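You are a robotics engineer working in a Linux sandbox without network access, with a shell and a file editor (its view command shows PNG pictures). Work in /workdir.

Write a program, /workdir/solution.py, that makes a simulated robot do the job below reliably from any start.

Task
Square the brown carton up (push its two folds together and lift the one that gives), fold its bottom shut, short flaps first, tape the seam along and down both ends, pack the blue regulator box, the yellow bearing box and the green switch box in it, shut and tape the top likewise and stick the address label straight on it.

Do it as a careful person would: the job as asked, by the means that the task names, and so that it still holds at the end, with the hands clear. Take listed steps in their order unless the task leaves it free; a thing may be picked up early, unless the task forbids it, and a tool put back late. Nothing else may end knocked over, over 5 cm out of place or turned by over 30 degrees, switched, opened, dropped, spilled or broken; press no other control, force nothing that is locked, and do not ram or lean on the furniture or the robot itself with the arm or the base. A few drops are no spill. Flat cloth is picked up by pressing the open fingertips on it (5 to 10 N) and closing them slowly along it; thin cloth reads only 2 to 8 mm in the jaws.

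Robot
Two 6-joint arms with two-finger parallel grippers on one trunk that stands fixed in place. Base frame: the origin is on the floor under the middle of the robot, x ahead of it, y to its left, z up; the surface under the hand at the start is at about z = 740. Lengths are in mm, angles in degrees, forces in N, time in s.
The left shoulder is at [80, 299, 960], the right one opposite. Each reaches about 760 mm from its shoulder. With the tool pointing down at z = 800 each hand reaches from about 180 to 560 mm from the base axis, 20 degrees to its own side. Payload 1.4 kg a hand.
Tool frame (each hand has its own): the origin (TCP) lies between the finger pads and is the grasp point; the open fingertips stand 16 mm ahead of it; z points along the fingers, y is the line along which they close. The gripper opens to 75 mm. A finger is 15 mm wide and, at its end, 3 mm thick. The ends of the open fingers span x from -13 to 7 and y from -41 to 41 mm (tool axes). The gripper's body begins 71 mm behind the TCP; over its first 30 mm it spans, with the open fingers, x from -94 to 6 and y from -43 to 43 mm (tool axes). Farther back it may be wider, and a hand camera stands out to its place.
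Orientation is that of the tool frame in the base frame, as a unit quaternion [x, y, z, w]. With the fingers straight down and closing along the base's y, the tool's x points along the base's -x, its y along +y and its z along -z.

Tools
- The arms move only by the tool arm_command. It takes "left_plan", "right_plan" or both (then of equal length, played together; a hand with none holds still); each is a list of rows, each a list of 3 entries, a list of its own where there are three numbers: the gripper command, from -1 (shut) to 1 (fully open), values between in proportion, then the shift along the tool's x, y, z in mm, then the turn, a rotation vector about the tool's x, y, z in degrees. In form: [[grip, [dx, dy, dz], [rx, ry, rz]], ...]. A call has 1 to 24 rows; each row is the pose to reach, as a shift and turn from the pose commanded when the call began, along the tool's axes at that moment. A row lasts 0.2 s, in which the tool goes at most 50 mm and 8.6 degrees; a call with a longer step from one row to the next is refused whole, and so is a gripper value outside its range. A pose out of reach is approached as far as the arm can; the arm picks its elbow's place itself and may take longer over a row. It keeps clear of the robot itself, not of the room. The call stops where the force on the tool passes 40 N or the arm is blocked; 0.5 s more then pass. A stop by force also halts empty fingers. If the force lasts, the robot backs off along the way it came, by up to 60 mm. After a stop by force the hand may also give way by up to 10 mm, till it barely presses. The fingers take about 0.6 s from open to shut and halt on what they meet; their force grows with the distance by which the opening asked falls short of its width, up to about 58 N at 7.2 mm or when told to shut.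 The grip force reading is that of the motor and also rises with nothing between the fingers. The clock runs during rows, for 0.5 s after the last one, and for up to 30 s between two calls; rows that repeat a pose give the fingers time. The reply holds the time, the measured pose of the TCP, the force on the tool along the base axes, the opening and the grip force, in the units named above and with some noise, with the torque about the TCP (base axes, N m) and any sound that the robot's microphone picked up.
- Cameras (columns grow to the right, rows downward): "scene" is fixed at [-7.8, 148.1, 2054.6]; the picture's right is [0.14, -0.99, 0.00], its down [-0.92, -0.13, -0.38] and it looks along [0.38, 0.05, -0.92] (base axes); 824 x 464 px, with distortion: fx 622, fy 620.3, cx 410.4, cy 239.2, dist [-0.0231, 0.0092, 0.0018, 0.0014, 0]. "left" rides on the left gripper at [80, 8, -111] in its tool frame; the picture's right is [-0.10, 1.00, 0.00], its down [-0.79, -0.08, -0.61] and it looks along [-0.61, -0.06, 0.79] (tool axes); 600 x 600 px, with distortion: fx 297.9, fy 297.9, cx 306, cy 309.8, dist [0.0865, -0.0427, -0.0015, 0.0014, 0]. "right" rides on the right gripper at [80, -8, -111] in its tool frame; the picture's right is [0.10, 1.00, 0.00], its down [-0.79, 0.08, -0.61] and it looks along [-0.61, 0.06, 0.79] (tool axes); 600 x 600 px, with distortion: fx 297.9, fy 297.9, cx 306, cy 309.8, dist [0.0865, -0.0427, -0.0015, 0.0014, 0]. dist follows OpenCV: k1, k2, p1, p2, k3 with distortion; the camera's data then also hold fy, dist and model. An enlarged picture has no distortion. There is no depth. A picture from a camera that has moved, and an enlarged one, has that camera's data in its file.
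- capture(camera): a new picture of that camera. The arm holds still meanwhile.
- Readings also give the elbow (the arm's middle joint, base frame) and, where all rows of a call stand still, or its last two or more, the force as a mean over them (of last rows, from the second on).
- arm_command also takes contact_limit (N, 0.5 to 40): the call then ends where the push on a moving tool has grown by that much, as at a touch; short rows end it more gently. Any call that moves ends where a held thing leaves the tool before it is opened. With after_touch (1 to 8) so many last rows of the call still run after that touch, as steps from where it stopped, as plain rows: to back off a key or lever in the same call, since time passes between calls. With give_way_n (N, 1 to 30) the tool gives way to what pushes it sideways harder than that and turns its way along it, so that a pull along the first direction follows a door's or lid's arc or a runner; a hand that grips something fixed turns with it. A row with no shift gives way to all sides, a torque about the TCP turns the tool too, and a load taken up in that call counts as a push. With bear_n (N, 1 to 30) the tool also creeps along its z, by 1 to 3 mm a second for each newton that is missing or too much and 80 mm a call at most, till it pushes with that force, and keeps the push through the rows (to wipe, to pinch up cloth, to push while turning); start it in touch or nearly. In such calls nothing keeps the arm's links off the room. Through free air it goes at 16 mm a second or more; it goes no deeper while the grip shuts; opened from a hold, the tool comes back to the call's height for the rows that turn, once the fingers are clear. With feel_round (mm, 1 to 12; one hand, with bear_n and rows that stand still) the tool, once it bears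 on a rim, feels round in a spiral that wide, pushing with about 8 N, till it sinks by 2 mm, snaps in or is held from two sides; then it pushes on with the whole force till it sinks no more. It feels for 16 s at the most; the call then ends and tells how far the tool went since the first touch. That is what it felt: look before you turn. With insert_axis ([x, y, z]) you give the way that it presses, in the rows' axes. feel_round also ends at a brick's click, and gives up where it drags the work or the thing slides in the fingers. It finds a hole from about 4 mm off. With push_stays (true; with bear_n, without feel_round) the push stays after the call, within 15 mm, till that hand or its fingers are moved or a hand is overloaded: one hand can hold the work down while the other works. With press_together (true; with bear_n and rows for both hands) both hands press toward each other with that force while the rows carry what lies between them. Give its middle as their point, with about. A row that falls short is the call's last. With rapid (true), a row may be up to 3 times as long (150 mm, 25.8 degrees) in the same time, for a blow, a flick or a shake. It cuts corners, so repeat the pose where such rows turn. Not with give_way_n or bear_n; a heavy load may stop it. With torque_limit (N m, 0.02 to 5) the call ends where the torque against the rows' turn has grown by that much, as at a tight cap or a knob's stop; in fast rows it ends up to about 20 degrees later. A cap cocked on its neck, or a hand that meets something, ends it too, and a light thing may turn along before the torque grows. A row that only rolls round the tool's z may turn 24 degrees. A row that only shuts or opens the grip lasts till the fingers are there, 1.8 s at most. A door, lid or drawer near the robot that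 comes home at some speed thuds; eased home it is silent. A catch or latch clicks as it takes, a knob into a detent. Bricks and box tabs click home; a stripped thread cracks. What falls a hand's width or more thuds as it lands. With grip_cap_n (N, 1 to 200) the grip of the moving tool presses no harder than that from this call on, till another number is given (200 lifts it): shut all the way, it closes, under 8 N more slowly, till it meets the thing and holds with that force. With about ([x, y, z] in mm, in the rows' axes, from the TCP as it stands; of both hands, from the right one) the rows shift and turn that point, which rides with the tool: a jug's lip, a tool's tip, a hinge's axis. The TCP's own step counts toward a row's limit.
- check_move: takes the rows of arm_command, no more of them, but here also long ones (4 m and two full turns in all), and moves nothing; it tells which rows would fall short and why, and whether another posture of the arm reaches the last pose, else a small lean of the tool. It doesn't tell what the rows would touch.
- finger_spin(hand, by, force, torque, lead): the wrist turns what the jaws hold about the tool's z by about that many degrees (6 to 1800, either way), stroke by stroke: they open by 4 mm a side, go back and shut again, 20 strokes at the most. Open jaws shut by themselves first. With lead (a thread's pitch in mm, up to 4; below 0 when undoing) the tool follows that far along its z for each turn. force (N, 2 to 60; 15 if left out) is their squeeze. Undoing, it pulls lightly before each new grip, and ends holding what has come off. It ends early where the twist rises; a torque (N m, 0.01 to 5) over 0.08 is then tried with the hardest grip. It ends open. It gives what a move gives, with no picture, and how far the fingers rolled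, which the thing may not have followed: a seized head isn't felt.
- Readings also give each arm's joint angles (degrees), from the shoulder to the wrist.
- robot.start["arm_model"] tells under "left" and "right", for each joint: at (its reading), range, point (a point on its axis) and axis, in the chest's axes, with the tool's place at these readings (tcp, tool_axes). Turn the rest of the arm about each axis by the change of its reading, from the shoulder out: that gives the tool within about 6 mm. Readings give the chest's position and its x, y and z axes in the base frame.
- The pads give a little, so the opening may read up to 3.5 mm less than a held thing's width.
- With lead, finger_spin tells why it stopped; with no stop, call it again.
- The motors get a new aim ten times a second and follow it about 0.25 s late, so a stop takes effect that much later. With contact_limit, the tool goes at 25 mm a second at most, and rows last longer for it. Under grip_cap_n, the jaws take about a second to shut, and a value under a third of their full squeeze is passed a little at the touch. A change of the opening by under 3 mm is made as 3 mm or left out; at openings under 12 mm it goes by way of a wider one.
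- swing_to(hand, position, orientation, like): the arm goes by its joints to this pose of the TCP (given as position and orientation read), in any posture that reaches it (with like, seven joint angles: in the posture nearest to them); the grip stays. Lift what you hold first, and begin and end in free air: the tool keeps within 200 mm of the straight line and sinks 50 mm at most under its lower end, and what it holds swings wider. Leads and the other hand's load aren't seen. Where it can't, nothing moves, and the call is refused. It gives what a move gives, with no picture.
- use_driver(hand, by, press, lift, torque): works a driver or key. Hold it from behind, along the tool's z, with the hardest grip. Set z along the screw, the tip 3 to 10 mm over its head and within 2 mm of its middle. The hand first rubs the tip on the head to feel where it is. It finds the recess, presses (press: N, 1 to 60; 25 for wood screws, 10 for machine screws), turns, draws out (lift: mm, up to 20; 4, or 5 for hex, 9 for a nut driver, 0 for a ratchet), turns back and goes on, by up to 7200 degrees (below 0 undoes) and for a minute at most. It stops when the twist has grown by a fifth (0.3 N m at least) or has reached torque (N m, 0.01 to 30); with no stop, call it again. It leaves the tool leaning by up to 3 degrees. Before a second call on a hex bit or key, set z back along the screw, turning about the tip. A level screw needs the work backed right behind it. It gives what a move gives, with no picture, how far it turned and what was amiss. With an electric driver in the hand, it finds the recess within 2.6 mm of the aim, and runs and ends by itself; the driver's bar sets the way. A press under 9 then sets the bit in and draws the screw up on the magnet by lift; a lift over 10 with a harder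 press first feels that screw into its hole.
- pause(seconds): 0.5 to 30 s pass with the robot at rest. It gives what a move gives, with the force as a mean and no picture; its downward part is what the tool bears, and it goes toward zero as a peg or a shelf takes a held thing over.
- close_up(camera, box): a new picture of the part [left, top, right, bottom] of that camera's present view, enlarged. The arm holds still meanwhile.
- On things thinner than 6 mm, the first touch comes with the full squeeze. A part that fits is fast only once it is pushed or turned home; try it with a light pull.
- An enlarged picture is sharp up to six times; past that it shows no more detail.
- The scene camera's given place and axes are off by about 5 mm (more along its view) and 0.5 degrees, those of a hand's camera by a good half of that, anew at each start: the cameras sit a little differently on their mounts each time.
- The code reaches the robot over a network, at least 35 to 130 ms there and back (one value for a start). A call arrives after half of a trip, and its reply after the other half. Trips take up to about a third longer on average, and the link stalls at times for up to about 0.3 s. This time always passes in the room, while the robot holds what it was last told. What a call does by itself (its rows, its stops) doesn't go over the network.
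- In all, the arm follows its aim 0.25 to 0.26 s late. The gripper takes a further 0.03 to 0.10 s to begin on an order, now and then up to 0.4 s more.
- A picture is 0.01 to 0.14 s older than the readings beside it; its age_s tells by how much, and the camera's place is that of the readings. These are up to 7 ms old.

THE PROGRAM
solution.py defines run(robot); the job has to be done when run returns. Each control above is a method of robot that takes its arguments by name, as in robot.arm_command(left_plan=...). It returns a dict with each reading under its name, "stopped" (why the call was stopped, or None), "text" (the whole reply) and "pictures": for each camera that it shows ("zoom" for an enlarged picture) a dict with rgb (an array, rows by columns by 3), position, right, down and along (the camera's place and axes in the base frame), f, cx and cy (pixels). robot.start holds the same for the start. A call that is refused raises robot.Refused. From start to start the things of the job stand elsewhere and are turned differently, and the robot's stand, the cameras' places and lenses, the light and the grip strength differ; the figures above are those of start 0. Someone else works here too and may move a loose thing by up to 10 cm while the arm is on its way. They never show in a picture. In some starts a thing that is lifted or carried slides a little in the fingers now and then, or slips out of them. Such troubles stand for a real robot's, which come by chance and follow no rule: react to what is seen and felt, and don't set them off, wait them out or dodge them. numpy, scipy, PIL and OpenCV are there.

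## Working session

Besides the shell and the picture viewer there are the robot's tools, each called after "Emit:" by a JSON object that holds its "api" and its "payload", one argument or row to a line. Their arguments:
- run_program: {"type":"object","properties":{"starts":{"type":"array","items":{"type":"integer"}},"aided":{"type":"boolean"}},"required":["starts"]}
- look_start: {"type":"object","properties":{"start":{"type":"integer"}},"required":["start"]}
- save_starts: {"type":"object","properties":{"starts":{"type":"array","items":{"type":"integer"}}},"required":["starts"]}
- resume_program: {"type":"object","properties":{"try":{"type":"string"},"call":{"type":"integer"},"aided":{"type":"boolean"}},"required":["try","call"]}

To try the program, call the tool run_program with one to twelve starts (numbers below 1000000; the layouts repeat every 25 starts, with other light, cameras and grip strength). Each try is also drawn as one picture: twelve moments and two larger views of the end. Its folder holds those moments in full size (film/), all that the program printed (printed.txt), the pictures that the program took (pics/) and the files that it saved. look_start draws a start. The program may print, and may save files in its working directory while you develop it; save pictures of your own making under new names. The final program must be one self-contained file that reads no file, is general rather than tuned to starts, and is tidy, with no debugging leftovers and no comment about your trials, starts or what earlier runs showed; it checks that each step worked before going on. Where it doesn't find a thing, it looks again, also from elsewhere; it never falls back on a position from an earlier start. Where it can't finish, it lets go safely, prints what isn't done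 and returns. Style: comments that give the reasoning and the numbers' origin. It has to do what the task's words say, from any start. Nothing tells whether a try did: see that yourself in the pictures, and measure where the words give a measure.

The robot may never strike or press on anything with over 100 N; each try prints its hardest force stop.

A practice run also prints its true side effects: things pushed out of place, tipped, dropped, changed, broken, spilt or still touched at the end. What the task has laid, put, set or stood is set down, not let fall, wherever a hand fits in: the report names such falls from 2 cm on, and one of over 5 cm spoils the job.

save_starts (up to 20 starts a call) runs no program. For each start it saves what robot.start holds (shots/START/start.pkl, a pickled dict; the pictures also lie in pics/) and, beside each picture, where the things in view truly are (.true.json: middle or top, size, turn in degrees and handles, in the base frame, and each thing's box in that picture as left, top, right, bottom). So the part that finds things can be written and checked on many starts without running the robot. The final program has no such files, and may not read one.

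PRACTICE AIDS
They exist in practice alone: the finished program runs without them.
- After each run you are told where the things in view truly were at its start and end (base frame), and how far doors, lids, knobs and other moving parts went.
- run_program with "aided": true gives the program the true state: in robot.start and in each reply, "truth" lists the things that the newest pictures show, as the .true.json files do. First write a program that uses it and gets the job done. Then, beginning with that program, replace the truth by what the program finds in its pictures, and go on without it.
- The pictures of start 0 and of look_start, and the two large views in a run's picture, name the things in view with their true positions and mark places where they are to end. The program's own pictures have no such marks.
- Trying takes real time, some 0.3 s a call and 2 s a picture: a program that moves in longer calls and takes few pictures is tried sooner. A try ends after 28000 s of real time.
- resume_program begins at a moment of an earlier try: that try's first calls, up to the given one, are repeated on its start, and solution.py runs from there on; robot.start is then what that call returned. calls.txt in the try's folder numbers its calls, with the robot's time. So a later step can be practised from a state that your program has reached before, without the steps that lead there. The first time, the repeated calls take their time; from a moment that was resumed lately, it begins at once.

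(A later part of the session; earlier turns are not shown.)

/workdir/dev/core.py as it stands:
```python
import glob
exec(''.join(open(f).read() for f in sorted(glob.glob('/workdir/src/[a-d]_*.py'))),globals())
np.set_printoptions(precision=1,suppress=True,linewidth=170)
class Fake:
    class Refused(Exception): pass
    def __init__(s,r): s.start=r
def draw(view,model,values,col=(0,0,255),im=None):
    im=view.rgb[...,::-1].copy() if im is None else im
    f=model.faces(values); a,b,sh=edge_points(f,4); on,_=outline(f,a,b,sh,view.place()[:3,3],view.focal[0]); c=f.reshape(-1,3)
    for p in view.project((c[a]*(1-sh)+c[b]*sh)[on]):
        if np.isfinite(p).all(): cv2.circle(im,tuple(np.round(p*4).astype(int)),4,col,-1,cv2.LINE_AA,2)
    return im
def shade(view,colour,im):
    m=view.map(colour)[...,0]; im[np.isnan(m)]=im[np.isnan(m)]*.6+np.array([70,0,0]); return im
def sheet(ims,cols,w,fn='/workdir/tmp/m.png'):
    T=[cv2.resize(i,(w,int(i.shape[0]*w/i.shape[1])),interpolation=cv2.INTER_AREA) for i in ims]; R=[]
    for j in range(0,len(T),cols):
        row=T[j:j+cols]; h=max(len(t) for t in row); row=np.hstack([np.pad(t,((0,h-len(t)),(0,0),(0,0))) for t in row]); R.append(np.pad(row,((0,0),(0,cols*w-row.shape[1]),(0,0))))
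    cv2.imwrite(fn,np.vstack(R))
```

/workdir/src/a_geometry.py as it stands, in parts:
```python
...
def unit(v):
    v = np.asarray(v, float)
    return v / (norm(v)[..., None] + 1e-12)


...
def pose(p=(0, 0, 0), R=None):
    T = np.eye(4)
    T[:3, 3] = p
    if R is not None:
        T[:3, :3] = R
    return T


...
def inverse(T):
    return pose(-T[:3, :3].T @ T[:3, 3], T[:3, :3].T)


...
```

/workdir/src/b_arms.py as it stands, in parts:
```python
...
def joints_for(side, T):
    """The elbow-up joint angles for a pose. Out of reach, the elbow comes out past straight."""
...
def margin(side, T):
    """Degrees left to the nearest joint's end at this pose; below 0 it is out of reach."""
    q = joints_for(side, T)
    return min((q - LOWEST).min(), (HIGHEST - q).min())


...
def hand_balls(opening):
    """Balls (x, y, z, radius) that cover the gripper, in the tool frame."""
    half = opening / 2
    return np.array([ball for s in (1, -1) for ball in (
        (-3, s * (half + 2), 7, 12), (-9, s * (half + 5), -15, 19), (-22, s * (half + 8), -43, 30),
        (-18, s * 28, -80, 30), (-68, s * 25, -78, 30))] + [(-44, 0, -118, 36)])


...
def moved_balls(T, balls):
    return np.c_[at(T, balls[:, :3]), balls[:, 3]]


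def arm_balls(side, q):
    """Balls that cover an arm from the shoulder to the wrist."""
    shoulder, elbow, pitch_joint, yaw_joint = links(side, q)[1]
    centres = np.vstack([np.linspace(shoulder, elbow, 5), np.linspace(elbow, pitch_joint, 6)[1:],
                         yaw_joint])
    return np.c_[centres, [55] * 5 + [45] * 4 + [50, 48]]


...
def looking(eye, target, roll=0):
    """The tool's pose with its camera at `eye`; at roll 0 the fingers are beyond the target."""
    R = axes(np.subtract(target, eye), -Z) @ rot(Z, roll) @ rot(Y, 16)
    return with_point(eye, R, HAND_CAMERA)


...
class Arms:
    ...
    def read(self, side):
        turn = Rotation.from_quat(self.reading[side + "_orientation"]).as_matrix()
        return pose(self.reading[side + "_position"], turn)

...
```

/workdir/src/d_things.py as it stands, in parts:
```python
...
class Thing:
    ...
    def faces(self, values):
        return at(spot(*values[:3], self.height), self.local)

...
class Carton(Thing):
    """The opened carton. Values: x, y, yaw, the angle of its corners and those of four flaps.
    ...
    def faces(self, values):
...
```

```bash
cd /workdir; python3 - <<'E'
import json,glob
for s in range(25):
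    T={}
    for f in glob.glob(f'shots/{s}/pics/*.true.json'):
        for t in json.load(open(f))['things']: T[t['name']]=t
    import numpy as np
    i=T['brown carton inside']; y=i['yaw']+90; F=np.array(i['top'][:2])+45*np.array([np.cos(np.radians(y)),np.sin(np.radians(y))])
    def p(n):
        t=T.get(n); return f"({t['centre'][0]:.0f},{t['centre'][1]:.0f},{t['yaw']:.0f})" if t else '-'
    print(s,f'F({F[0]:.0f},{F[1]:.0f},{y:.0f})','gun',p('red tape gun'),'lab',p('address label'),'b',p('blue regulator box'),'y',p('yellow bearing box'),'g',p('green switch box'))
E
```

```text
0 F(455,175,0) gun (499,-246,10) lab (690,-60,-90) b (582,418,102) y (358,490,-133) g (677,339,87)
1 F(351,210,-1) gun (430,-204,10) lab (685,-66,-86) b (467,409,-72) y (567,297,8) g (505,523,108)
2 F(517,188,-4) gun (549,-196,10) lab (740,-10,-90) b (379,483,42) y (663,393,93) g (616,486,-111)
3 F(405,175,0) gun (449,-246,10) lab (640,-60,-90) b (434,361,-102) y (611,244,71) g (613,419,91)
4 F(405,175,0) gun (449,-246,10) lab (640,-60,-90) b (514,395,-141) y (368,415,-110) g (628,382,-116)
5 F(405,175,0) gun (449,-246,10) lab (640,-60,-90) b (516,361,102) y (360,398,15) g (626,281,-158)
6 F(358,185,26) gun (447,-203,15) lab (673,-89,-97) b (288,390,-113) y (583,482,-114) g (434,479,-179)
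7 F(505,225,0) gun (549,-196,10) lab (740,-10,-90) b (384,498,164) y (699,312,-110) g (715,176,-180)
8 F(505,175,0) gun (549,-246,10) lab (740,-60,-90) b (488,485,-70) y (688,211,-159) g (622,488,67)
9 F(405,175,0) gun (449,-246,10) lab (640,-60,-90) b (307,490,72) y (430,336,29) g (608,316,107)
10 F(455,225,0) gun (499,-196,10) lab (690,-10,-90) b (449,550,69) y (328,417,-65) g (583,416,159)
11 F(449,219,17) gun (505,-223,8) lab (737,-72,-65) b (662,455,147) y (572,426,93) g (678,338,36)
12 F(491,317,-27) gun (499,-168,21) lab (725,-22,-92) b (617,525,84) y (675,432,85) g (410,519,2)
13 F(454,168,9) gun (409,-246,5) lab (725,-47,-98) b (299,330,-7) y (342,458,-66) g (424,339,-6)
14 F(478,149,7) gun (420,-239,14) lab (686,-78,-94) b (294,389,112) y (452,474,107) g (540,398,-144)
15 F(416,187,19) gun (472,-173,2) lab (726,-35,-91) b (413,441,48) y (657,326,72) g (611,522,148)
16 F(505,225,0) gun (549,-196,10) lab (740,-10,-90) b (698,502,-147) y (546,391,-114) g (712,397,-68)
17 F(459,202,12) gun - lab (754,-70,-79) b (553,502,19) y (620,359,168) g (710,410,107)
18 F(416,-208,-55) gun (189,-545,-32) lab (403,-506,-119) b (560,21,17) y (629,-133,-127) g (689,-35,-84)
19 F(471,215,20) gun (486,-162,19) lab (740,0,-105) b (438,477,-26) y (539,416,109) g (656,438,-166)
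20 F(378,166,22) gun (452,-246,15) lab (646,-55,-98) b (323,453,159) y (486,378,78) g (597,474,-150)
21 F(455,275,0) gun (499,-146,10) lab (690,40,-90) b (385,535,139) y (634,413,7) g (631,235,-80)
22 F(515,142,13) gun (536,-214,-6) lab (765,-57,-93) b (451,342,-110) y (476,521,34) g (633,328,-16)
23 F(464,139,5) gun (456,-226,8) lab (752,-72,-70) b (408,494,54) y (472,391,-160) g (538,320,-3)
24 F(502,153,-8) gun - lab (781,-52,-90) b (536,518,-93) y (525,385,-171) g (692,131,57)
```

```bash
cd /workdir; cat dev/topview.py dev/overview.py | head -50; ls tmp | head -50
```

```text
from lab import *
import json,sys
tiles=[]
for i in map(int,sys.argv[1:]):
    st=pickle.load(open(f'/workdir/shots/{i}/start.pkl','rb')); cam=st['pictures']['scene']
    ys=np.arange(800,-800,-4.); xs=np.arange(950,50,-4.)
    P=np.stack([*np.meshgrid(xs,ys,indexing='ij'),np.full((len(xs),len(ys)),745.)],-1)
    uv=project(cam,P).astype(np.float32); im=cv2.remap(cam['rgb'],uv[...,0],uv[...,1],cv2.INTER_LINEAR)[...,::-1].copy()
    f=lambda x,y:(int((800-y)/4),int((950-x)/4))
    cv2.rectangle(im,f(430+136,160),f(430-136,-80),(255,255,0),1); cv2.putText(im,str(i),(3,14),0,.5,(0,255,255),1)
    tiles.append(im)
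while len(tiles)%5: tiles.append(tiles[0]*0)
cv2.imwrite('/workdir/tmp/m.png',np.vstack([np.hstack(tiles[i:i+5]) for i in range(0,len(tiles),5)]))
import pickle,json,numpy as np,cv2
ims=[]
for s in range(25):
    d=pickle.load(open(f'shots/{s}/start.pkl','rb'))
    im=d['pictures']['scene']['rgb'].copy()
    cv2.putText(im,str(s),(10,40),0,1.3,(255,255,0),3)
    ims.append(cv2.resize(im,(618,348),interpolation=cv2.INTER_AREA))
    T={}
    for c in ('scene','left','right'):
        for t in json.load(open(f'shots/{s}/pics/000_{c}.true.json'))['things']: T[t['name']]=t
    out=f'{s:2d} '
    for n in ('brown carton inside','red tape gun','address label','blue regulator box','yellow bearing box','green switch box'):
        if n in T:
            t=T[n]; p=t.get('centre',t.get('top'))
            out+=f"{n.split()[0][:3]} {p[0]:.0f},{p[1]:.0f},{p[2]:.0f} y{t['yaw']:.0f} | "
        else: out+=n[:3]+' ? | '
    print(out, T['brown carton inside']['size'], [n for n in T if not any(k in n for k in('brown','tape gun','label',' box'))])
ims+= [np.zeros_like(ims[0])]*2
for k in range(3):
    g=np.vstack([np.hstack(ims[k*9+i*3:k*9+i*3+3]) for i in range(3)])
    cv2.imwrite(f'tmp/ov{k}.png',g[...,::-1])
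cal.pkl
m.png
ov0.png
ov1.png
ov2.png
```

```bash
cd /workdir/dev; sed -i 's/    tiles.append(im)/    cv2.rectangle(im,f(492,-317),f(368,-624),(0,0,255),1); [cv2.line(im,f(x,420),f(x,340),(0,255,0),1) for x in (250,300,350)]\n    tiles.append(im)/' topview.py; python3 topview.py $(seq 0 24)
```

```text
(no output)
```

View /workdir/tmp/m.png

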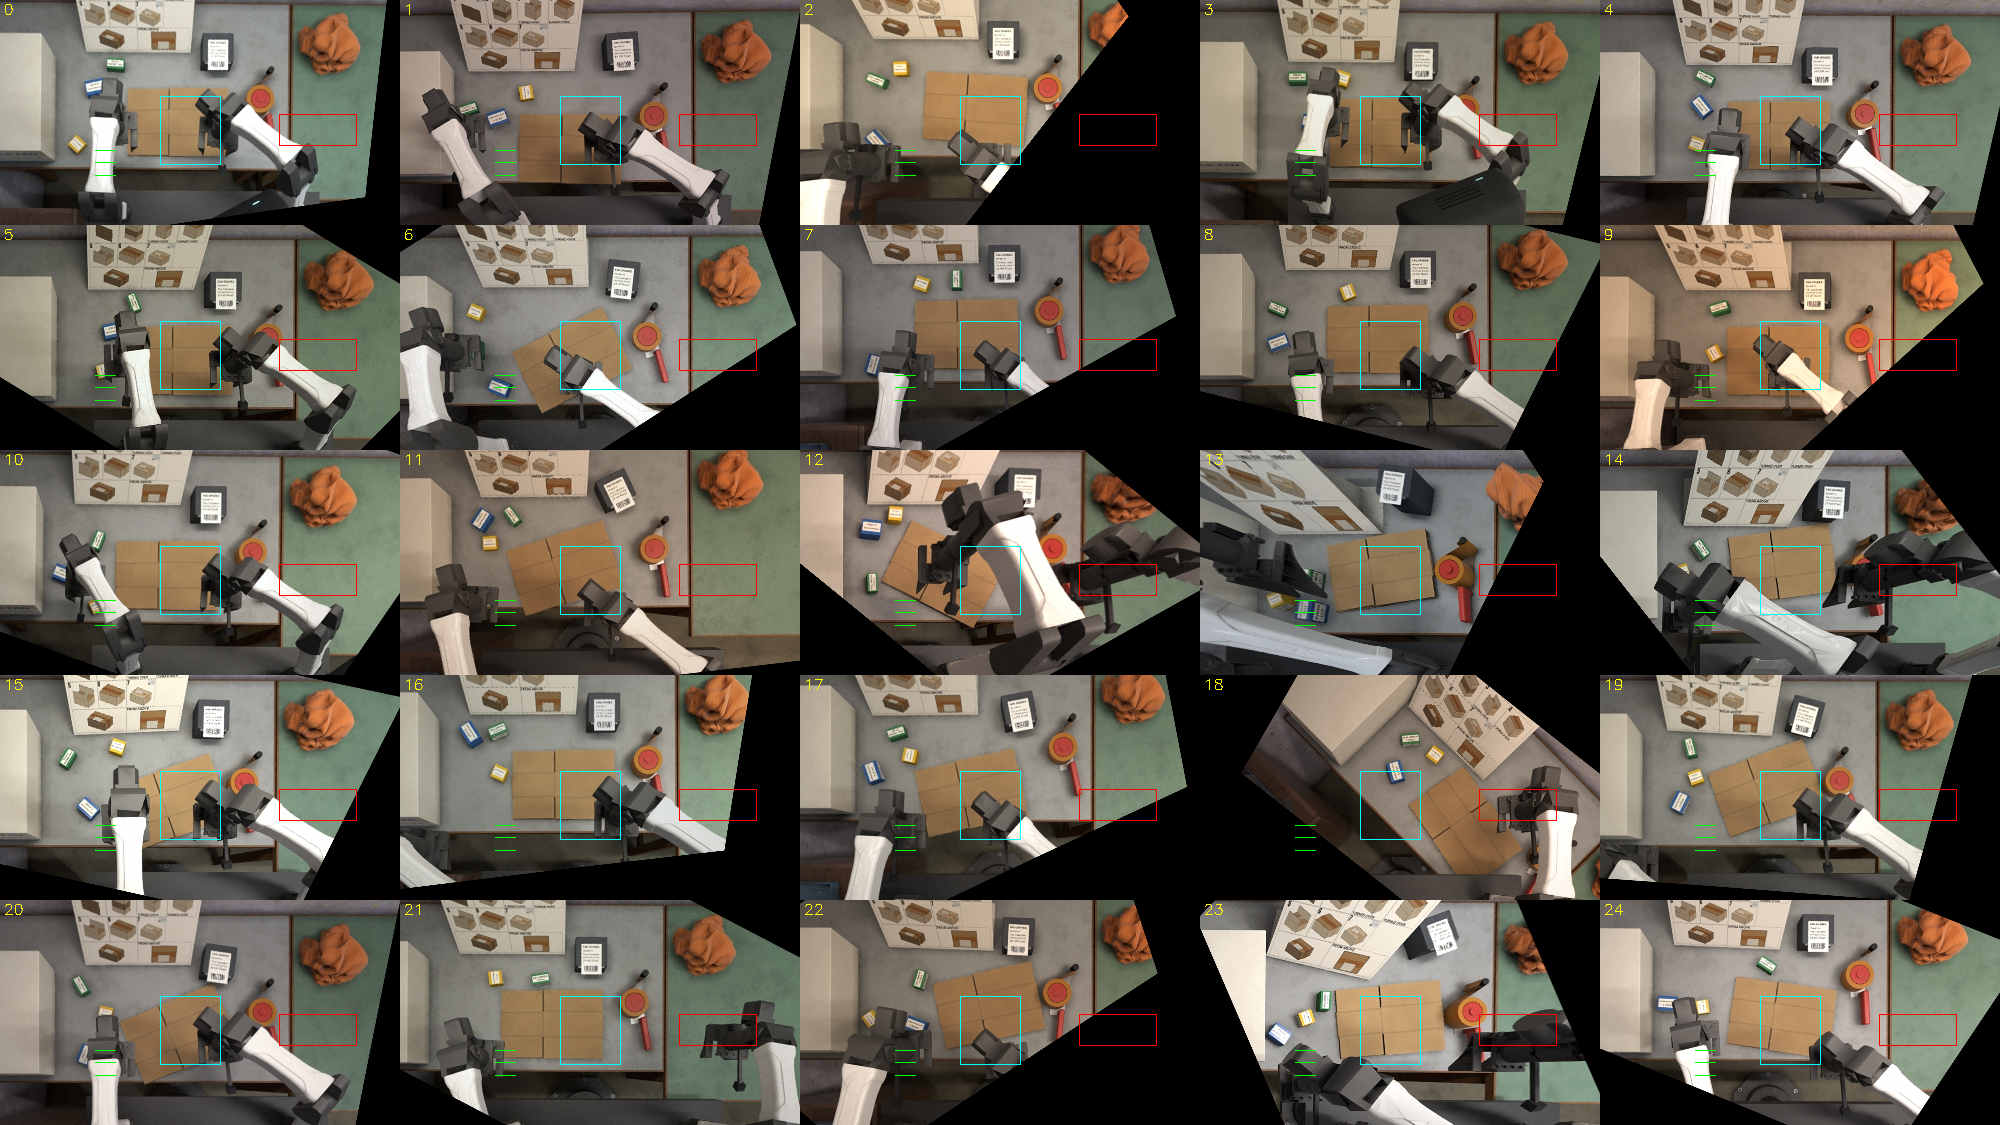

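```bash
cd /workdir/dev; cat > t_rest.py <<'E'
from core import *
import pickle
st=pickle.load(open('/workdir/shots/0/start.pkl','rb'))
def cam(side,T):
    s=SIGN[side]; al=unit([-.61,-.06*s,.79]); r=unit(np.array([-.10*s,1,0])-al*(np.array([-.10*s,1,0])@al))
    return T@pose((80,8*s,-111),np.column_stack([r,np.cross(al,r),al]))
def seen(side,T,P):
    C=cam(side,T); l=at(inverse(C),P); uv=l[:,:2]/l[:,2:]*298*1.03+(306,310)
    ok=(uv>8).all(1)&(uv<592).all(1)&(l[:,2]>0)
    B=moved_balls(T,hand_balls(75)); c=B[:,:3]-C[:3,3]; d=unit(P-C[:3,3]); al=d@c.T
    hit=((al>0)&((c**2).sum(1)-al**2<(B[:,3]*.8)**2)).any(1)
    return ok&~hit
P=np.vstack([Carton([x,y,10,90,0,0,0,0],other_end=o).faces(np.array([x,y,10,90,0,0,0,0.])).reshape(-1,3) for x,y,o in ((435,10,0),(425,-50,90),(395,100,90))])
out=[]
for x in (300,330,360,390):
 for y in (340,380,420):
  for z in (1060,1090,1120,1150):
   for tz in (840,870,900):
    for roll in (0,30,-30,60,-60,90,-90):
      T=looking((x,y,z),(425,0,tz),roll); m=margin('left',T)
      if m<8: continue
      b=moved_balls(T,np.vstack([hand_balls(75),CAMERA_BALLS])); 
      out.append((seen('left',T,P).mean(),m,x,y,z,tz,roll,(b[:,2]-b[:,3]).min(),(b[:,1]-b[:,3]).min()))
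out=np.array(sorted(out,reverse=True)); np.set_printoptions(precision=2)
print(len(out)); print(out[(out[:,7]>960)&(out[:,8]>230)][:25])
E
python3 t_rest.py
```

```text
121
[]
```

```bash
cd /workdir/dev; sed -i 's/^print(len(out)).*/print(len(out)); print(out[(out[:,7]>930)][:20]); print(out[np.argsort(-out[:,7])][:10])/' t_rest.py; sed -i 's/for y in (340,380,420)/for y in (300,340,380,420,460)/; s/for x in (300,330,360,390)/for x in (240,270,300,330,360,390,420,450)/; s/for tz in (840,870,900)/for tz in (840,870,900,930)/' t_rest.py; python3 t_rest.py
```

```text
718
[[   0.97   10.46  270.    300.   1150.    930.     90.   1030.5   141.95]
 [   0.97    9.01  270.    300.   1150.    900.     90.   1025.15  142.8 ]
 [   0.96    8.42  240.    300.   1120.    840.    -60.   1014.93  177.65]
 [   0.95   20.39  240.    300.   1150.    900.     90.   1026.92  137.44]
 [   0.95   19.42  240.    300.   1150.    840.     90.   1018.32  139.7 ]
 [   0.94   23.4   240.    300.   1060.    840.    -60.    966.85  174.63]
 [   0.94   20.99  240.    300.   1150.    930.     90.   1031.9   136.47]
 [   0.94   20.99  240.    300.   1120.    900.     90.   1001.9   136.47]
 [   0.94   19.87  240.    300.   1150.    870.     90.   1022.28  138.53]
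 [   0.94   16.56  240.    300.   1090.    840.    -90.    966.92  198.72]
 [   0.94   15.92  240.    300.   1090.    840.    -60.    990.51  176.  ]
 [   0.94   13.08  270.    300.   1090.    840.    -90.    965.15  191.48]
 [   0.94   10.58  240.    340.   1060.    840.    -60.    971.45  208.93]
 [   0.94   10.46  270.    300.   1120.    900.     90.   1000.5   141.95]
 [   0.94    9.38  240.    300.   1120.    840.    -90.    992.28  201.05]
 [   0.94    9.8   240.    300.   1120.    870.    -90.    996.92  198.72]
 [   0.93   23.93  270.    340.   1150.    900.     60.   1053.41  167.86]
 [   0.93   23.73  240.    300.   1060.    840.    -90.    941.9   196.58]
 [   0.93   19.85  270.    300.   1060.    840.    -90.    940.5   189.07]
 [   0.93   17.34  240.    300.   1090.    900.    -90.    975.59  194.73]]
[[   0.73   15.29  240.    300.   1150.    930.      0.   1105.92  142.88]
 [   0.73   13.19  270.    300.   1150.    930.      0.   1103.19  139.96]
 [   0.67   10.01  300.    300.   1150.    930.      0.   1100.73  136.04]
 [   0.83   13.72  240.    300.   1150.    900.      0.   1097.69  140.95]
 [   0.81   11.72  270.    300.   1150.    900.      0.   1094.88  136.35]
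 [   0.81    8.23  240.    380.   1150.    930.     30.   1093.85  210.85]
 [   0.81    8.73  300.    300.   1150.    900.      0.   1092.35  132.38]
 [   0.82    8.01  270.    380.   1150.    930.     30.   1092.27  212.51]
 [   0.74   14.62  240.    340.   1120.    930.      0.   1090.36  183.35]
 [   0.84   12.33  240.    300.   1150.    870.      0.   1090.22  138.04]]
```

```bash
cd /workdir/dev; python3 - <<'E'
src=open('t_rest.py').read().split('out=[]')[0]
exec(src)
eyes=[pickle.load(open(f'/workdir/shots/{i}/start.pkl','rb'))['pictures']['scene']['position'] for i in range(25)]
print(np.array(eyes).round())
def scene(T):
    B=[]
    for side,M in (('left',T),):
        q=joints_for(side,M); b=np.vstack([moved_balls(M,np.vstack([hand_balls(75),CAMERA_BALLS])),arm_balls(side,q)]); B+= [b,b*(1,-1,1,1)]
    B=np.vstack(B); r=[]
    for e in eyes[::2]:
        c=B[:,:3]-e; d=unit(P-e); al=d@c.T; r.append(1-((c**2).sum(1)-al**2<(B[:,3]+5)**2).any(1).mean())
    return np.mean(r)
out=[]
for x in (210,240,270,300,330):
 for y in (300,340,380,420,460):
  for z in (1030,1060,1090,1120,1150):
   for tz in (840,870,900):
    for roll in (0,30,-30,60,-60,90,-90):
      T=looking((x,y,z),(425,0,tz),roll); m=margin('left',T)
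      if m<8: continue
      b=moved_balls(T,np.vstack([hand_balls(75),CAMERA_BALLS])); a,s=seen('left',T,P).mean(),scene(T)
      out.append((a+s,a,s,m,x,y,z,tz,roll,(b[:,2]-b[:,3]).min(),(b[:,1]-b[:,3]).min()))
out=np.array(sorted(out,reverse=True)); np.set_printoptions(precision=2)
print(out[(out[:,9]>960)][:14]); print(out[(out[:,9]>960)&(abs(out[:,8])<40)][:6])
E
```

```text
[[  -8.  148. 2055.]
 [ 187.  254. 1833.]
 [ 338.  -54. 1707.]
 [ -72.  168. 2029.]
 [ 256.  237. 1760.]
 [ 102.  425. 2049.]
 [ 254.   -3. 1810.]
 [ 185.   32. 2077.]
 [ 254.  280. 1764.]
 [  99. -185. 2049.]
 [  21.  409. 2071.]
 [ 330.  115. 1815.]
 [ 108.  650. 1614.]
 [  57. -864. 1408.]
 [ 114.  662. 1593.]
 [ 149.  321. 1757.]
 [ 161.  179. 1740.]
 [ 268.   22. 1794.]
 [ 234.    1. 1852.]
 [ 213.  270. 1790.]
 [ 210.  222. 1776.]
 [ 268.  155. 1845.]
 [ 297.  -26. 1740.]
 [ 247.  771. 1576.]
 [ 326.  307. 1782.]]
[[   1.96    0.99    0.98   15.64  210.    340.   1150.    900.     90.   1032.01  175.62]
 [   1.96    0.98    0.98   14.81  210.    340.   1150.    870.     90.   1027.71  176.45]
 [   1.94    0.96    0.99   11.66  210.    340.   1120.    870.     90.   1002.01  175.62]
 [   1.94    0.97    0.98   14.11  210.    340.   1150.    840.     90.   1023.51  177.38]
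 [   1.94    0.96    0.98   10.38  210.    340.   1120.    900.     90.   1005.23  174.91]
 [   1.94    0.95    0.99   12.86  210.    340.   1120.    840.     90.    997.71  176.45]
 [   1.93    0.94    0.99   22.24  210.    300.   1120.    900.     90.   1003.05  131.39]
 [   1.93    0.94    0.99   27.1   210.    300.   1150.    900.     90.   1028.85  132.23]
 [   1.92    0.93    0.99   24.87  210.    300.   1120.    840.     90.    994.15  133.19]
 [   1.92    0.93    0.99   23.6   210.    300.   1120.    870.     90.    998.85  132.23]
 [   1.92    0.93    0.98   29.42  210.    300.   1150.    840.     90.   1020.09  134.22]
 [   1.92    0.93    0.98   28.3   210.    300.   1150.    870.     90.   1024.15  133.19]
 [   1.91    0.92    0.99   17.23  210.    300.   1090.    900.     90.    976.76  130.72]
 [   1.91    0.95    0.96   19.42  240.    300.   1150.    840.     90.   1018.32  139.7 ]]
[[   1.86    0.93    0.93   19.72  210.    380.   1030.    840.      0.   1006.94  223.36]
 [   1.85    0.89    0.96   28.09  210.    380.   1030.    840.     30.    983.03  212.97]
 [   1.84    0.93    0.91   14.6   210.    380.   1060.    840.      0.   1028.87  223.88]
 [   1.84    0.88    0.96   25.54  210.    380.   1030.    900.     30.    999.4   220.52]
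 [   1.84    0.88    0.96   27.07  210.    380.   1030.    870.     30.    990.98  216.49]
 [   1.84    0.89    0.95   23.35  210.    380.   1060.    840.     30.   1005.58  209.91]]
```

```bash
cd /workdir; cut -c1-170 runs/056_start0/log.txt | tail -42; grep -A1 -E "^[0-9]+ (near|touch|up|more|over|end|edge|cut|off)|heard" runs/063_start0/log.txt | grep -v '^--' | cut -c1-170 | tail -34
```

```text
resumed from /workdir/runs/050_start0/states.pkl 253
     body  brown c[496.0, -6.0, 876.0]90/94.0 bbf=90 fbf=90 lbf=90 rbf=90 btf=1 ltf=-0 rtf=-0 bw=90 lw=90 rw=90
   sync left 0.9 None t: 445.4 / left_position: [404.9, 147.9, 988.9] / left_orientation: [0.057, 0.945, -0.206, 0.246] / left_f
255 synced: l p[404.9 147.9 988.9] e[-0.9 -0.1 -2.6] r[ 0.4  0.7 -0.2] F[ 4.  -1.7  1.4] o0.0
   sync right 0.8 None t: 446.2 / left_position: [405.0, 148.2, 988.8] / left_orientation: [0.057, 0.945, -0.206, 0.246] / left_f
256 synced: r p[ 404.1 -167.2  987.3] e[-1.7  0.8 -4.2] r[-0.2  0.4  0.3] F[-1.9  0.4 -1.6] o0.0
260 clamped angle 0 centre [409.5 -12.5 877. ] P [-48.4 136.6] [-47.3 138.1] tipz [137, 138] 
262 -45,180 angle 24 centre [408.  -14.5 902. ] P [-48.  139.8] [-47.4 135.6] tipz [183, 180] 
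264 -45,208 angle 93 centre [355.  -15.5 896. ] P [-52.6 144.1] [-53.9 138.8] tipz [209, 209] 
266 -20,180 angle 91 centre [380.  -14.5 868. ] P [-53.7 141.6] [-52.5 139.3] tipz [181, 181] 
268 5,160 angle 89 centre [407.  -13.  847.5] P [-52.8 142.9] [-52.6 138.9] tipz [159, 162] 
270 5,135 angle 90 centre [412.  -13.  828.5] P [-51.9 141.6] [-52.8 139.4] tipz [140, 141] 
274 clamped -45 angle 90 centre [412.  -13.  828.5] P [-3.7 98.2] [-2.  99.4] tipz [92, 90] 
276 up angle 102 centre [408.5 -13.5 839. ] P [-19.6 101.8] [-15.8  98. ] tipz [123, 124] 
278 down angle 90 centre [416.  -14.5 828.5] P [-13.8 106.2] [-10.1 100.9] tipz [102, 99] 
282 clamped -30 angle 90 centre [416.  -14.5 828.5] P [-5.5 94.9] [-3.6 95.2] tipz [93, 93] 
284 up angle 99 centre [413.5 -12.5 840.5] P [-8.  92.5] [-19.4  96.4] tipz [120, 122] 
286 down angle 90 centre [418.  -14.  828.5] P [-5. 94.] [-7.3 97.7] tipz [94, 96] 
290 clamped -45 angle 90 centre [418.  -13.5 829. ] P [-3.  91.6] [-1.1 93.8] tipz [91, 91] 
292 up angle 104 centre [414.5 -13.  841. ] P [-6.6 91. ] [-18.  95.] tipz [122, 126] 
294 down angle 90 centre [421.  -14.  828.5] P [-3.2 91.2] [-6.  93.5] tipz [92, 94] rtf=3
298 clamped -30 angle 90 centre [420.  -13.5 829. ] P [-3.9 89.5] [-2.4 90.9] tipz [92, 92] rtf=2
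300 up angle 108 centre [416. -14. 840.] P [-6.3 89.8] [-5.3 90.1] tipz [121, 119] rtf=3
302 down angle 91 centre [425. -15. 829.] P [-4.8 89.7] [-4.1 89.3] tipz [94, 94] rtf=3
306 clamped angle 90 centre [424. -14. 829.] P [-3.8 87.8] [-1.9 87.6] tipz [93, 91] rtf=4
308 -34,125 angle 113 centre [421. -15. 845.] P [-6.8 88. ] [-1.5 85.9] tipz [129, 128] rtf=4
310 -34,150 angle 13 centre [353.5 -19.  843. ] P [ 10.6 189.7] [  5.8 191.7] tipz [152, 155] rtf=4
312 0,132 angle 9 centre [391. -16. 822.] P [ 10.  189.3] [  6.2 191.7] tipz [132, 135] ltf=2 rtf=5
314 30,110 angle -180 centre [429.5 -14.5 799. ] P [-10.8  84.7] [-4.3 82.6] tipz [111, 113] ltf=3 rtf=5
316 40,92 angle -180 centre [436.5 -14.  792.5] P [-11.6  87.1] [-4.9 90.7] tipz [102, 99] ltf=3 rtf=4
318 2,92 angle 180 centre [416.5 -13.  792.5] P [ 1.2 96.8] [-4.7 89. ] tipz [93, 101] ltf=3
321 end angle 180 centre [413.5 -13.5 792.5] P [  2.3 -30.2] [  2.2 -28.7] tipz [220, 218] 
MARK flipped call 322 t 504.8
485 near: r p[ 477.9 -275.7  964.5] e[ -5.2  -1.2 -31.5] r[ 0.4  7.2 -0.3] F[1.1 0.1 0. ] o22.0
      roller [   6.8 -164.7  -57.2  -11.4   -4.5    0.1]
   !! 486 heard: rip
486 touch: r p[ 470.5 -250.8  960.6] e[  7.5 -35.7 -24.9] r[-7.2  2.4 -7.8] F[ 1.8 -4.7 -3.5] o22.0
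      roller [   4.9 -136.8  -60.4  -12.    -4.3   -0.1]
   !! 487 heard: snap, rip, rip
487 up: r p[ 465.5 -231.9 1044.9] e[ -3.5  -0.6 -43. ] r[-0.2  7.8  0.1] F[-0.1  0.  -7.3] o22.0
      roller [   3.2 -105.    29.2  -16.3   -5.7   -3.6]
   !! 488 heard: rip, rip
489 over: r p[ 428.4  -99.2 1044.6] e[ 2.8 -0.9 15.6] r[ 2.9 -2.1 -0.7] F[-2.1 -4.1  0. ] o22.0
      roller [ -1.7 -34.8  11.    5.2  -3.2   0.6]
   !! 493 heard: rip, rip
493 end: r p[ 396.1   29.9 1043.9] e[ 2.2 -2.1 14.3] r[ 3.4 -1.7 -0.6] F[-2.3 -4.1  0.4] o22.0
      roller [-0.7 96.5 10.2  5.7 -3.6  0.4]
   !! 494 heard: rip
494 edge: r p[ 385.2   68.  1034.3] e[ -2.9  -2.  -19.4] r[-1.5  2.1  0.8] F[-1.1 -4.8 -4.6] o22.0
      roller [ -6.8 136.3   0.6   5.6  -2.2  -0.7]
   !! 495 heard: snap
495 cut: r p[ 386.8   71.7 1021.5] e[ -1.7  -1.7 -17. ] r[-2.9  2.6  0.6] F[-0.7 -0.9 -0.8] o22.0
      roller [ -3.4 139.9 -12.2   5.5  -2.5  -0.3]
496 cut: r p[ 386.6   70.6 1019.8] e[0.6 1.3 5.1] r[1.9 0.2 0.3] F[-0.6  0.7  3.3] o22.0
      roller [ -3.3 139.1 -13.9   5.5  -2.6  -0.4]
497 cut: r p[ 385.8   71.3 1018.4] e[ 3.   7.6 27. ] r[ 6.1 -2.2  0.1] F[-0.8  0.   5.6] o22.0
      roller [ -3.9 138.3 -15.4   6.   -2.7  -0.5]
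498 off: r p[ 427.4  -80.4 1106.7] e[ -0.5   0.1 -37.7] r[-4.7  5.3  0.3] F[ 0.6  2.2 -3.9] o22.0
      roller [ 6.2  0.5 75.2  0.1 -4.6 -0.1]
```

```bash
cd /workdir; cut -c1-200 runs/031_start0/log.txt | head -12; cut -c1-200 runs/067_start0/log.txt | head -40; grep -n "close_up" -m3 runs/067_start0/calls.txt; python3 -c "
import cv2,glob
for f in sorted(glob.glob('runs/06[45]_start0/s*.png')): print(f,cv2.imread(f).shape)"; ls runs/067_start0 | head -40; du -sh runs
```

```text
resumed from /workdir/runs/025_start0/states.pkl 60
64 shut: l p[359.6 141.1 956.6] e[-0.6  1.5  1.1] r[ 0.8 -1.1  0.8] F[ 0.  -0.3 -2.1] o2.8
66 62: l p[ 361.3   35.5 1046.1] e[ 0.3  5.1 12.1] r[ 0.7 -2.2 -0.2] F[-2.7  4.7  0.7] o2.8
     body  brown c[276.0, -3.0, 857.0]63/-74.0 back wa[430.0, 17.0, 935.0]/ left wa[320.0, 124.0, 896.0]/ right w[386.0, -110.0, 896.0]/ bbf=7 fbf=0 lbf=0 rbf=-0 btf=0 ltf=0 rtf=-0 bw=98 lw=82 rw=82
69 90: l p[493.2  68.  988.6] e[-0.8  1.9  5.8] r[ 0.1 -1.1  0.2] F[-4.6  4.  -2.6] o37.8
     body  brown c[335.0, 14.0, 876.0]89/-74.0 back wa[507.0, 39.0, 879.0]/ left wa[388.0, 144.0, 878.0]/ right w[455.0, -91.0, 878.0]/ bbf=2 fbf=0 lbf=0 rbf=-0 btf=0 ltf=0 rtf=-0 bw=98 lw=82 rw=82
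     body  brown c[334.0, 25.0, 876.0]90/-74.0 back wa[506.0, 48.0, 876.0]/ left wa[387.0, 154.0, 876.0]/ right w[454.0, -81.0, 876.0]/ bbf=1 fbf=0 lbf=-1 rbf=-0 ltf=0 rtf=-0 bw=98 lw=82 rw=82
[[  1.   -0.3   0.  418. ]
 [  0.3   1.    0.   48. ]
 [  0.    0.    1.  927. ]
 [  0.    0.    0.    1. ]]
MARK standing call 75 t 109.2
resumed from /workdir/runs/066_start0/states.pkl 541
     body  brown c[320.0, 186.0, 792.0]90/91.0 lbf=90 btf=90 ftf=90 ltf=90 rtf=91 bw=90 lw=90 rw=90
[ 38.6  45.8 102.  -20.3  44.1  61.2]
544 over: r p[365.8 150.1 956.2] e[ 1.7 -1.7  2.2] r[-0.  -0.1 -0.5] F[-3.7 -3.4 -0.1] o0.3
      [{'centre': [368.0, 178.0, 923.0], 'size': [76.0, 114.0, 0.0], 'yaw': -1.0, 'tilt': 40, 'foot_top_z': [887.0, 959.0]}]
547 75: r p[367.9 151.6 925.9] e[ 3.8 -0.2  6.9] r[ 0.1 -0.3 -0.5] F[ 0.5 -0.4  2.4] o0.3
      [{'centre': [370.0, 179.0, 893.0], 'size': [76.0, 114.0, 0.0], 'yaw': -1.0, 'tilt': 40, 'foot_top_z': [857.0, 929.0]}]
550 50: r p[364.9 142.7 901.4] e[0.6 1.9 7.4] r[-0.  -0.2 -0.2] F[-0.2  1.   1.1] o0.3
      [{'centre': [365.0, 176.0, 875.0], 'size': [76.0, 114.0, 0.0], 'yaw': -1.0, 'tilt': 32, 'foot_top_z': [845.0, 905.0]}]
553 28: r p[365.6 135.3 877.9] e[1.2 2.5 5.9] r[-0.  -0.2 -0.2] F[0.7 0.6 2.4] o0.3
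      [{'centre': [367.0, 173.0, 863.0], 'size': [76.0, 114.0, 0.0], 'yaw': -1.0, 'tilt': 18, 'foot_top_z': [845.0, 882.0]}]
556 12: r p[366.3 131.8 862.4] e[1.8 2.  6.4] r[ 0.1 -0.2 -0.2] F[0.7 0.4 1.7] o0.3
      [{'centre': [368.0, 171.0, 856.0], 'size': [76.0, 114.0, 0.0], 'yaw': -1.0, 'tilt': 5, 'foot_top_z': [845.0, 867.0]}]
561 pressed: r p[366.9 131.4 861.6] e[2.4 1.6 5.6] r[ 0.1 -0.8 -0.2] F[0.  0.3 2.1] o0.3
      [{'centre': [369.0, 170.0, 855.0], 'size': [76.0, 114.0, 0.0], 'yaw': -1.0, 'tilt': 4, 'foot_top_z': [845.0, 865.0]}]
564 open: r p[367.  131.7 862.3] e[2.5 1.9 6.3] r[ 0.4 -0.8 -0.2] F[0.3 0.3 1.8] o12.1
      [{'centre': [368.0, 168.0, 852.0], 'size': [76.0, 114.0, 0.0], 'yaw': 0.0, 'tilt': 1, 'foot_top_z': [845.0, 859.0]}]
567 back: r p[367.3  78.7 879.7] e[ 1.9  1.9 -4.3] r[-0.3  0.3 -0.4] F[ 2.5  2.5 -1.4] o12.1
      [{'centre': [368.0, 167.0, 845.0], 'size': [76.0, 114.0, 0.0], 'yaw': 0.0, 'tilt': 1, 'foot_top_z': [845.0, 846.0]}]
572 free: r p[368.7 -12.4 930.3] e[ 1.7  0.8 -3.7] r[-0.5  0.5 -0.4] F[ 2.4  1.4 -1.1] o12.1
      [{'centre': [368.0, 167.0, 845.0], 'size': [76.0, 114.0, 0.0], 'yaw': 0.0, 'tilt': 1, 'foot_top_z': [845.0, 846.0]}]
574 0: r p[368.7 -12.4 930.4] e[ 1.7  0.8 -3.6] r[-0.5  0.5 -0.4] F[ 1.6  1.6 -1.5] o12.1
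      [{'centre': [368.0, 167.0, 845.0], 'size': [76.0, 114.0, 0.0], 'yaw': 0.0, 'tilt': 0, 'foot_top_z': [845.0, 845.0]}]
576 -40: r p[368.7 -12.5 930.5] e[ 1.7  0.7 -3.5] r[-0.5  0.5 -0.4] F[ 1.9 -0.1 -1.9] o12.1
      [{'centre': [368.0, 167.0, 845.0], 'size': [76.0, 114.0, 0.0], 'yaw': 0.0, 'tilt': 0, 'foot_top_z': [845.0, 845.0]}]
579 done: r p[ 329.7 -318.6 1005.9] e[-0.3  1.4 -4.1] r[0.3 0.7 0.2] F[ 2.4 -0.1 -0.9] o12.1
      [{'centre': [368.0, 167.0, 845.0], 'size': [76.0, 114.0, 0.0], 'yaw': 0.0, 'tilt': 0, 'foot_top_z': [845.0, 845.0]}]
MARK stuck call 581 t 889.5
56:56 73.5 s close_up
59:59 79.8 s close_up
74:74 108.0 s close_up
runs/064_start0/s508_end_right.png (600, 600, 3)
runs/064_start0/s509_zoom_right.png (600, 600, 3)
runs/064_start0/s510_top.png (460, 824, 3)
runs/065_start0/s520_before.png (600, 600, 3)
runs/065_start0/s521_before.png (600, 600, 3)
runs/065_start0/s523_at.png (600, 600, 3)
runs/065_start0/s524_at.png (600, 600, 3)
runs/065_start0/s525_at.png (600, 600, 3)
runs/065_start0/s529_shut.png (600, 600, 3)
runs/065_start0/s532_33.png (600, 600, 3)
runs/065_start0/s535_73.png (600, 600, 3)
runs/065_start0/s538_113.png (600, 600, 3)
runs/065_start0/s539_113.png (600, 600, 3)
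calls.txt
film
film.png
hist.pkl
log.txt
pics
printed.txt
s546_over.pkl
s546_over.png
s549_75.pkl
s549_75.png
s552_50.pkl
s552_50.png
s555_28.pkl
s555_28.png
s558_12.pkl
s558_12.png
s559_laid.pkl
s559_laid.png
s563_pressed.pkl
s563_pressed.png
s566_open.pkl
s566_open.png
s569_back.pkl
s569_back.png
s572_free.pkl
s572_free.png
s579_done.pkl
s579_done.png
solution.py
states.pkl
858M	runs
```

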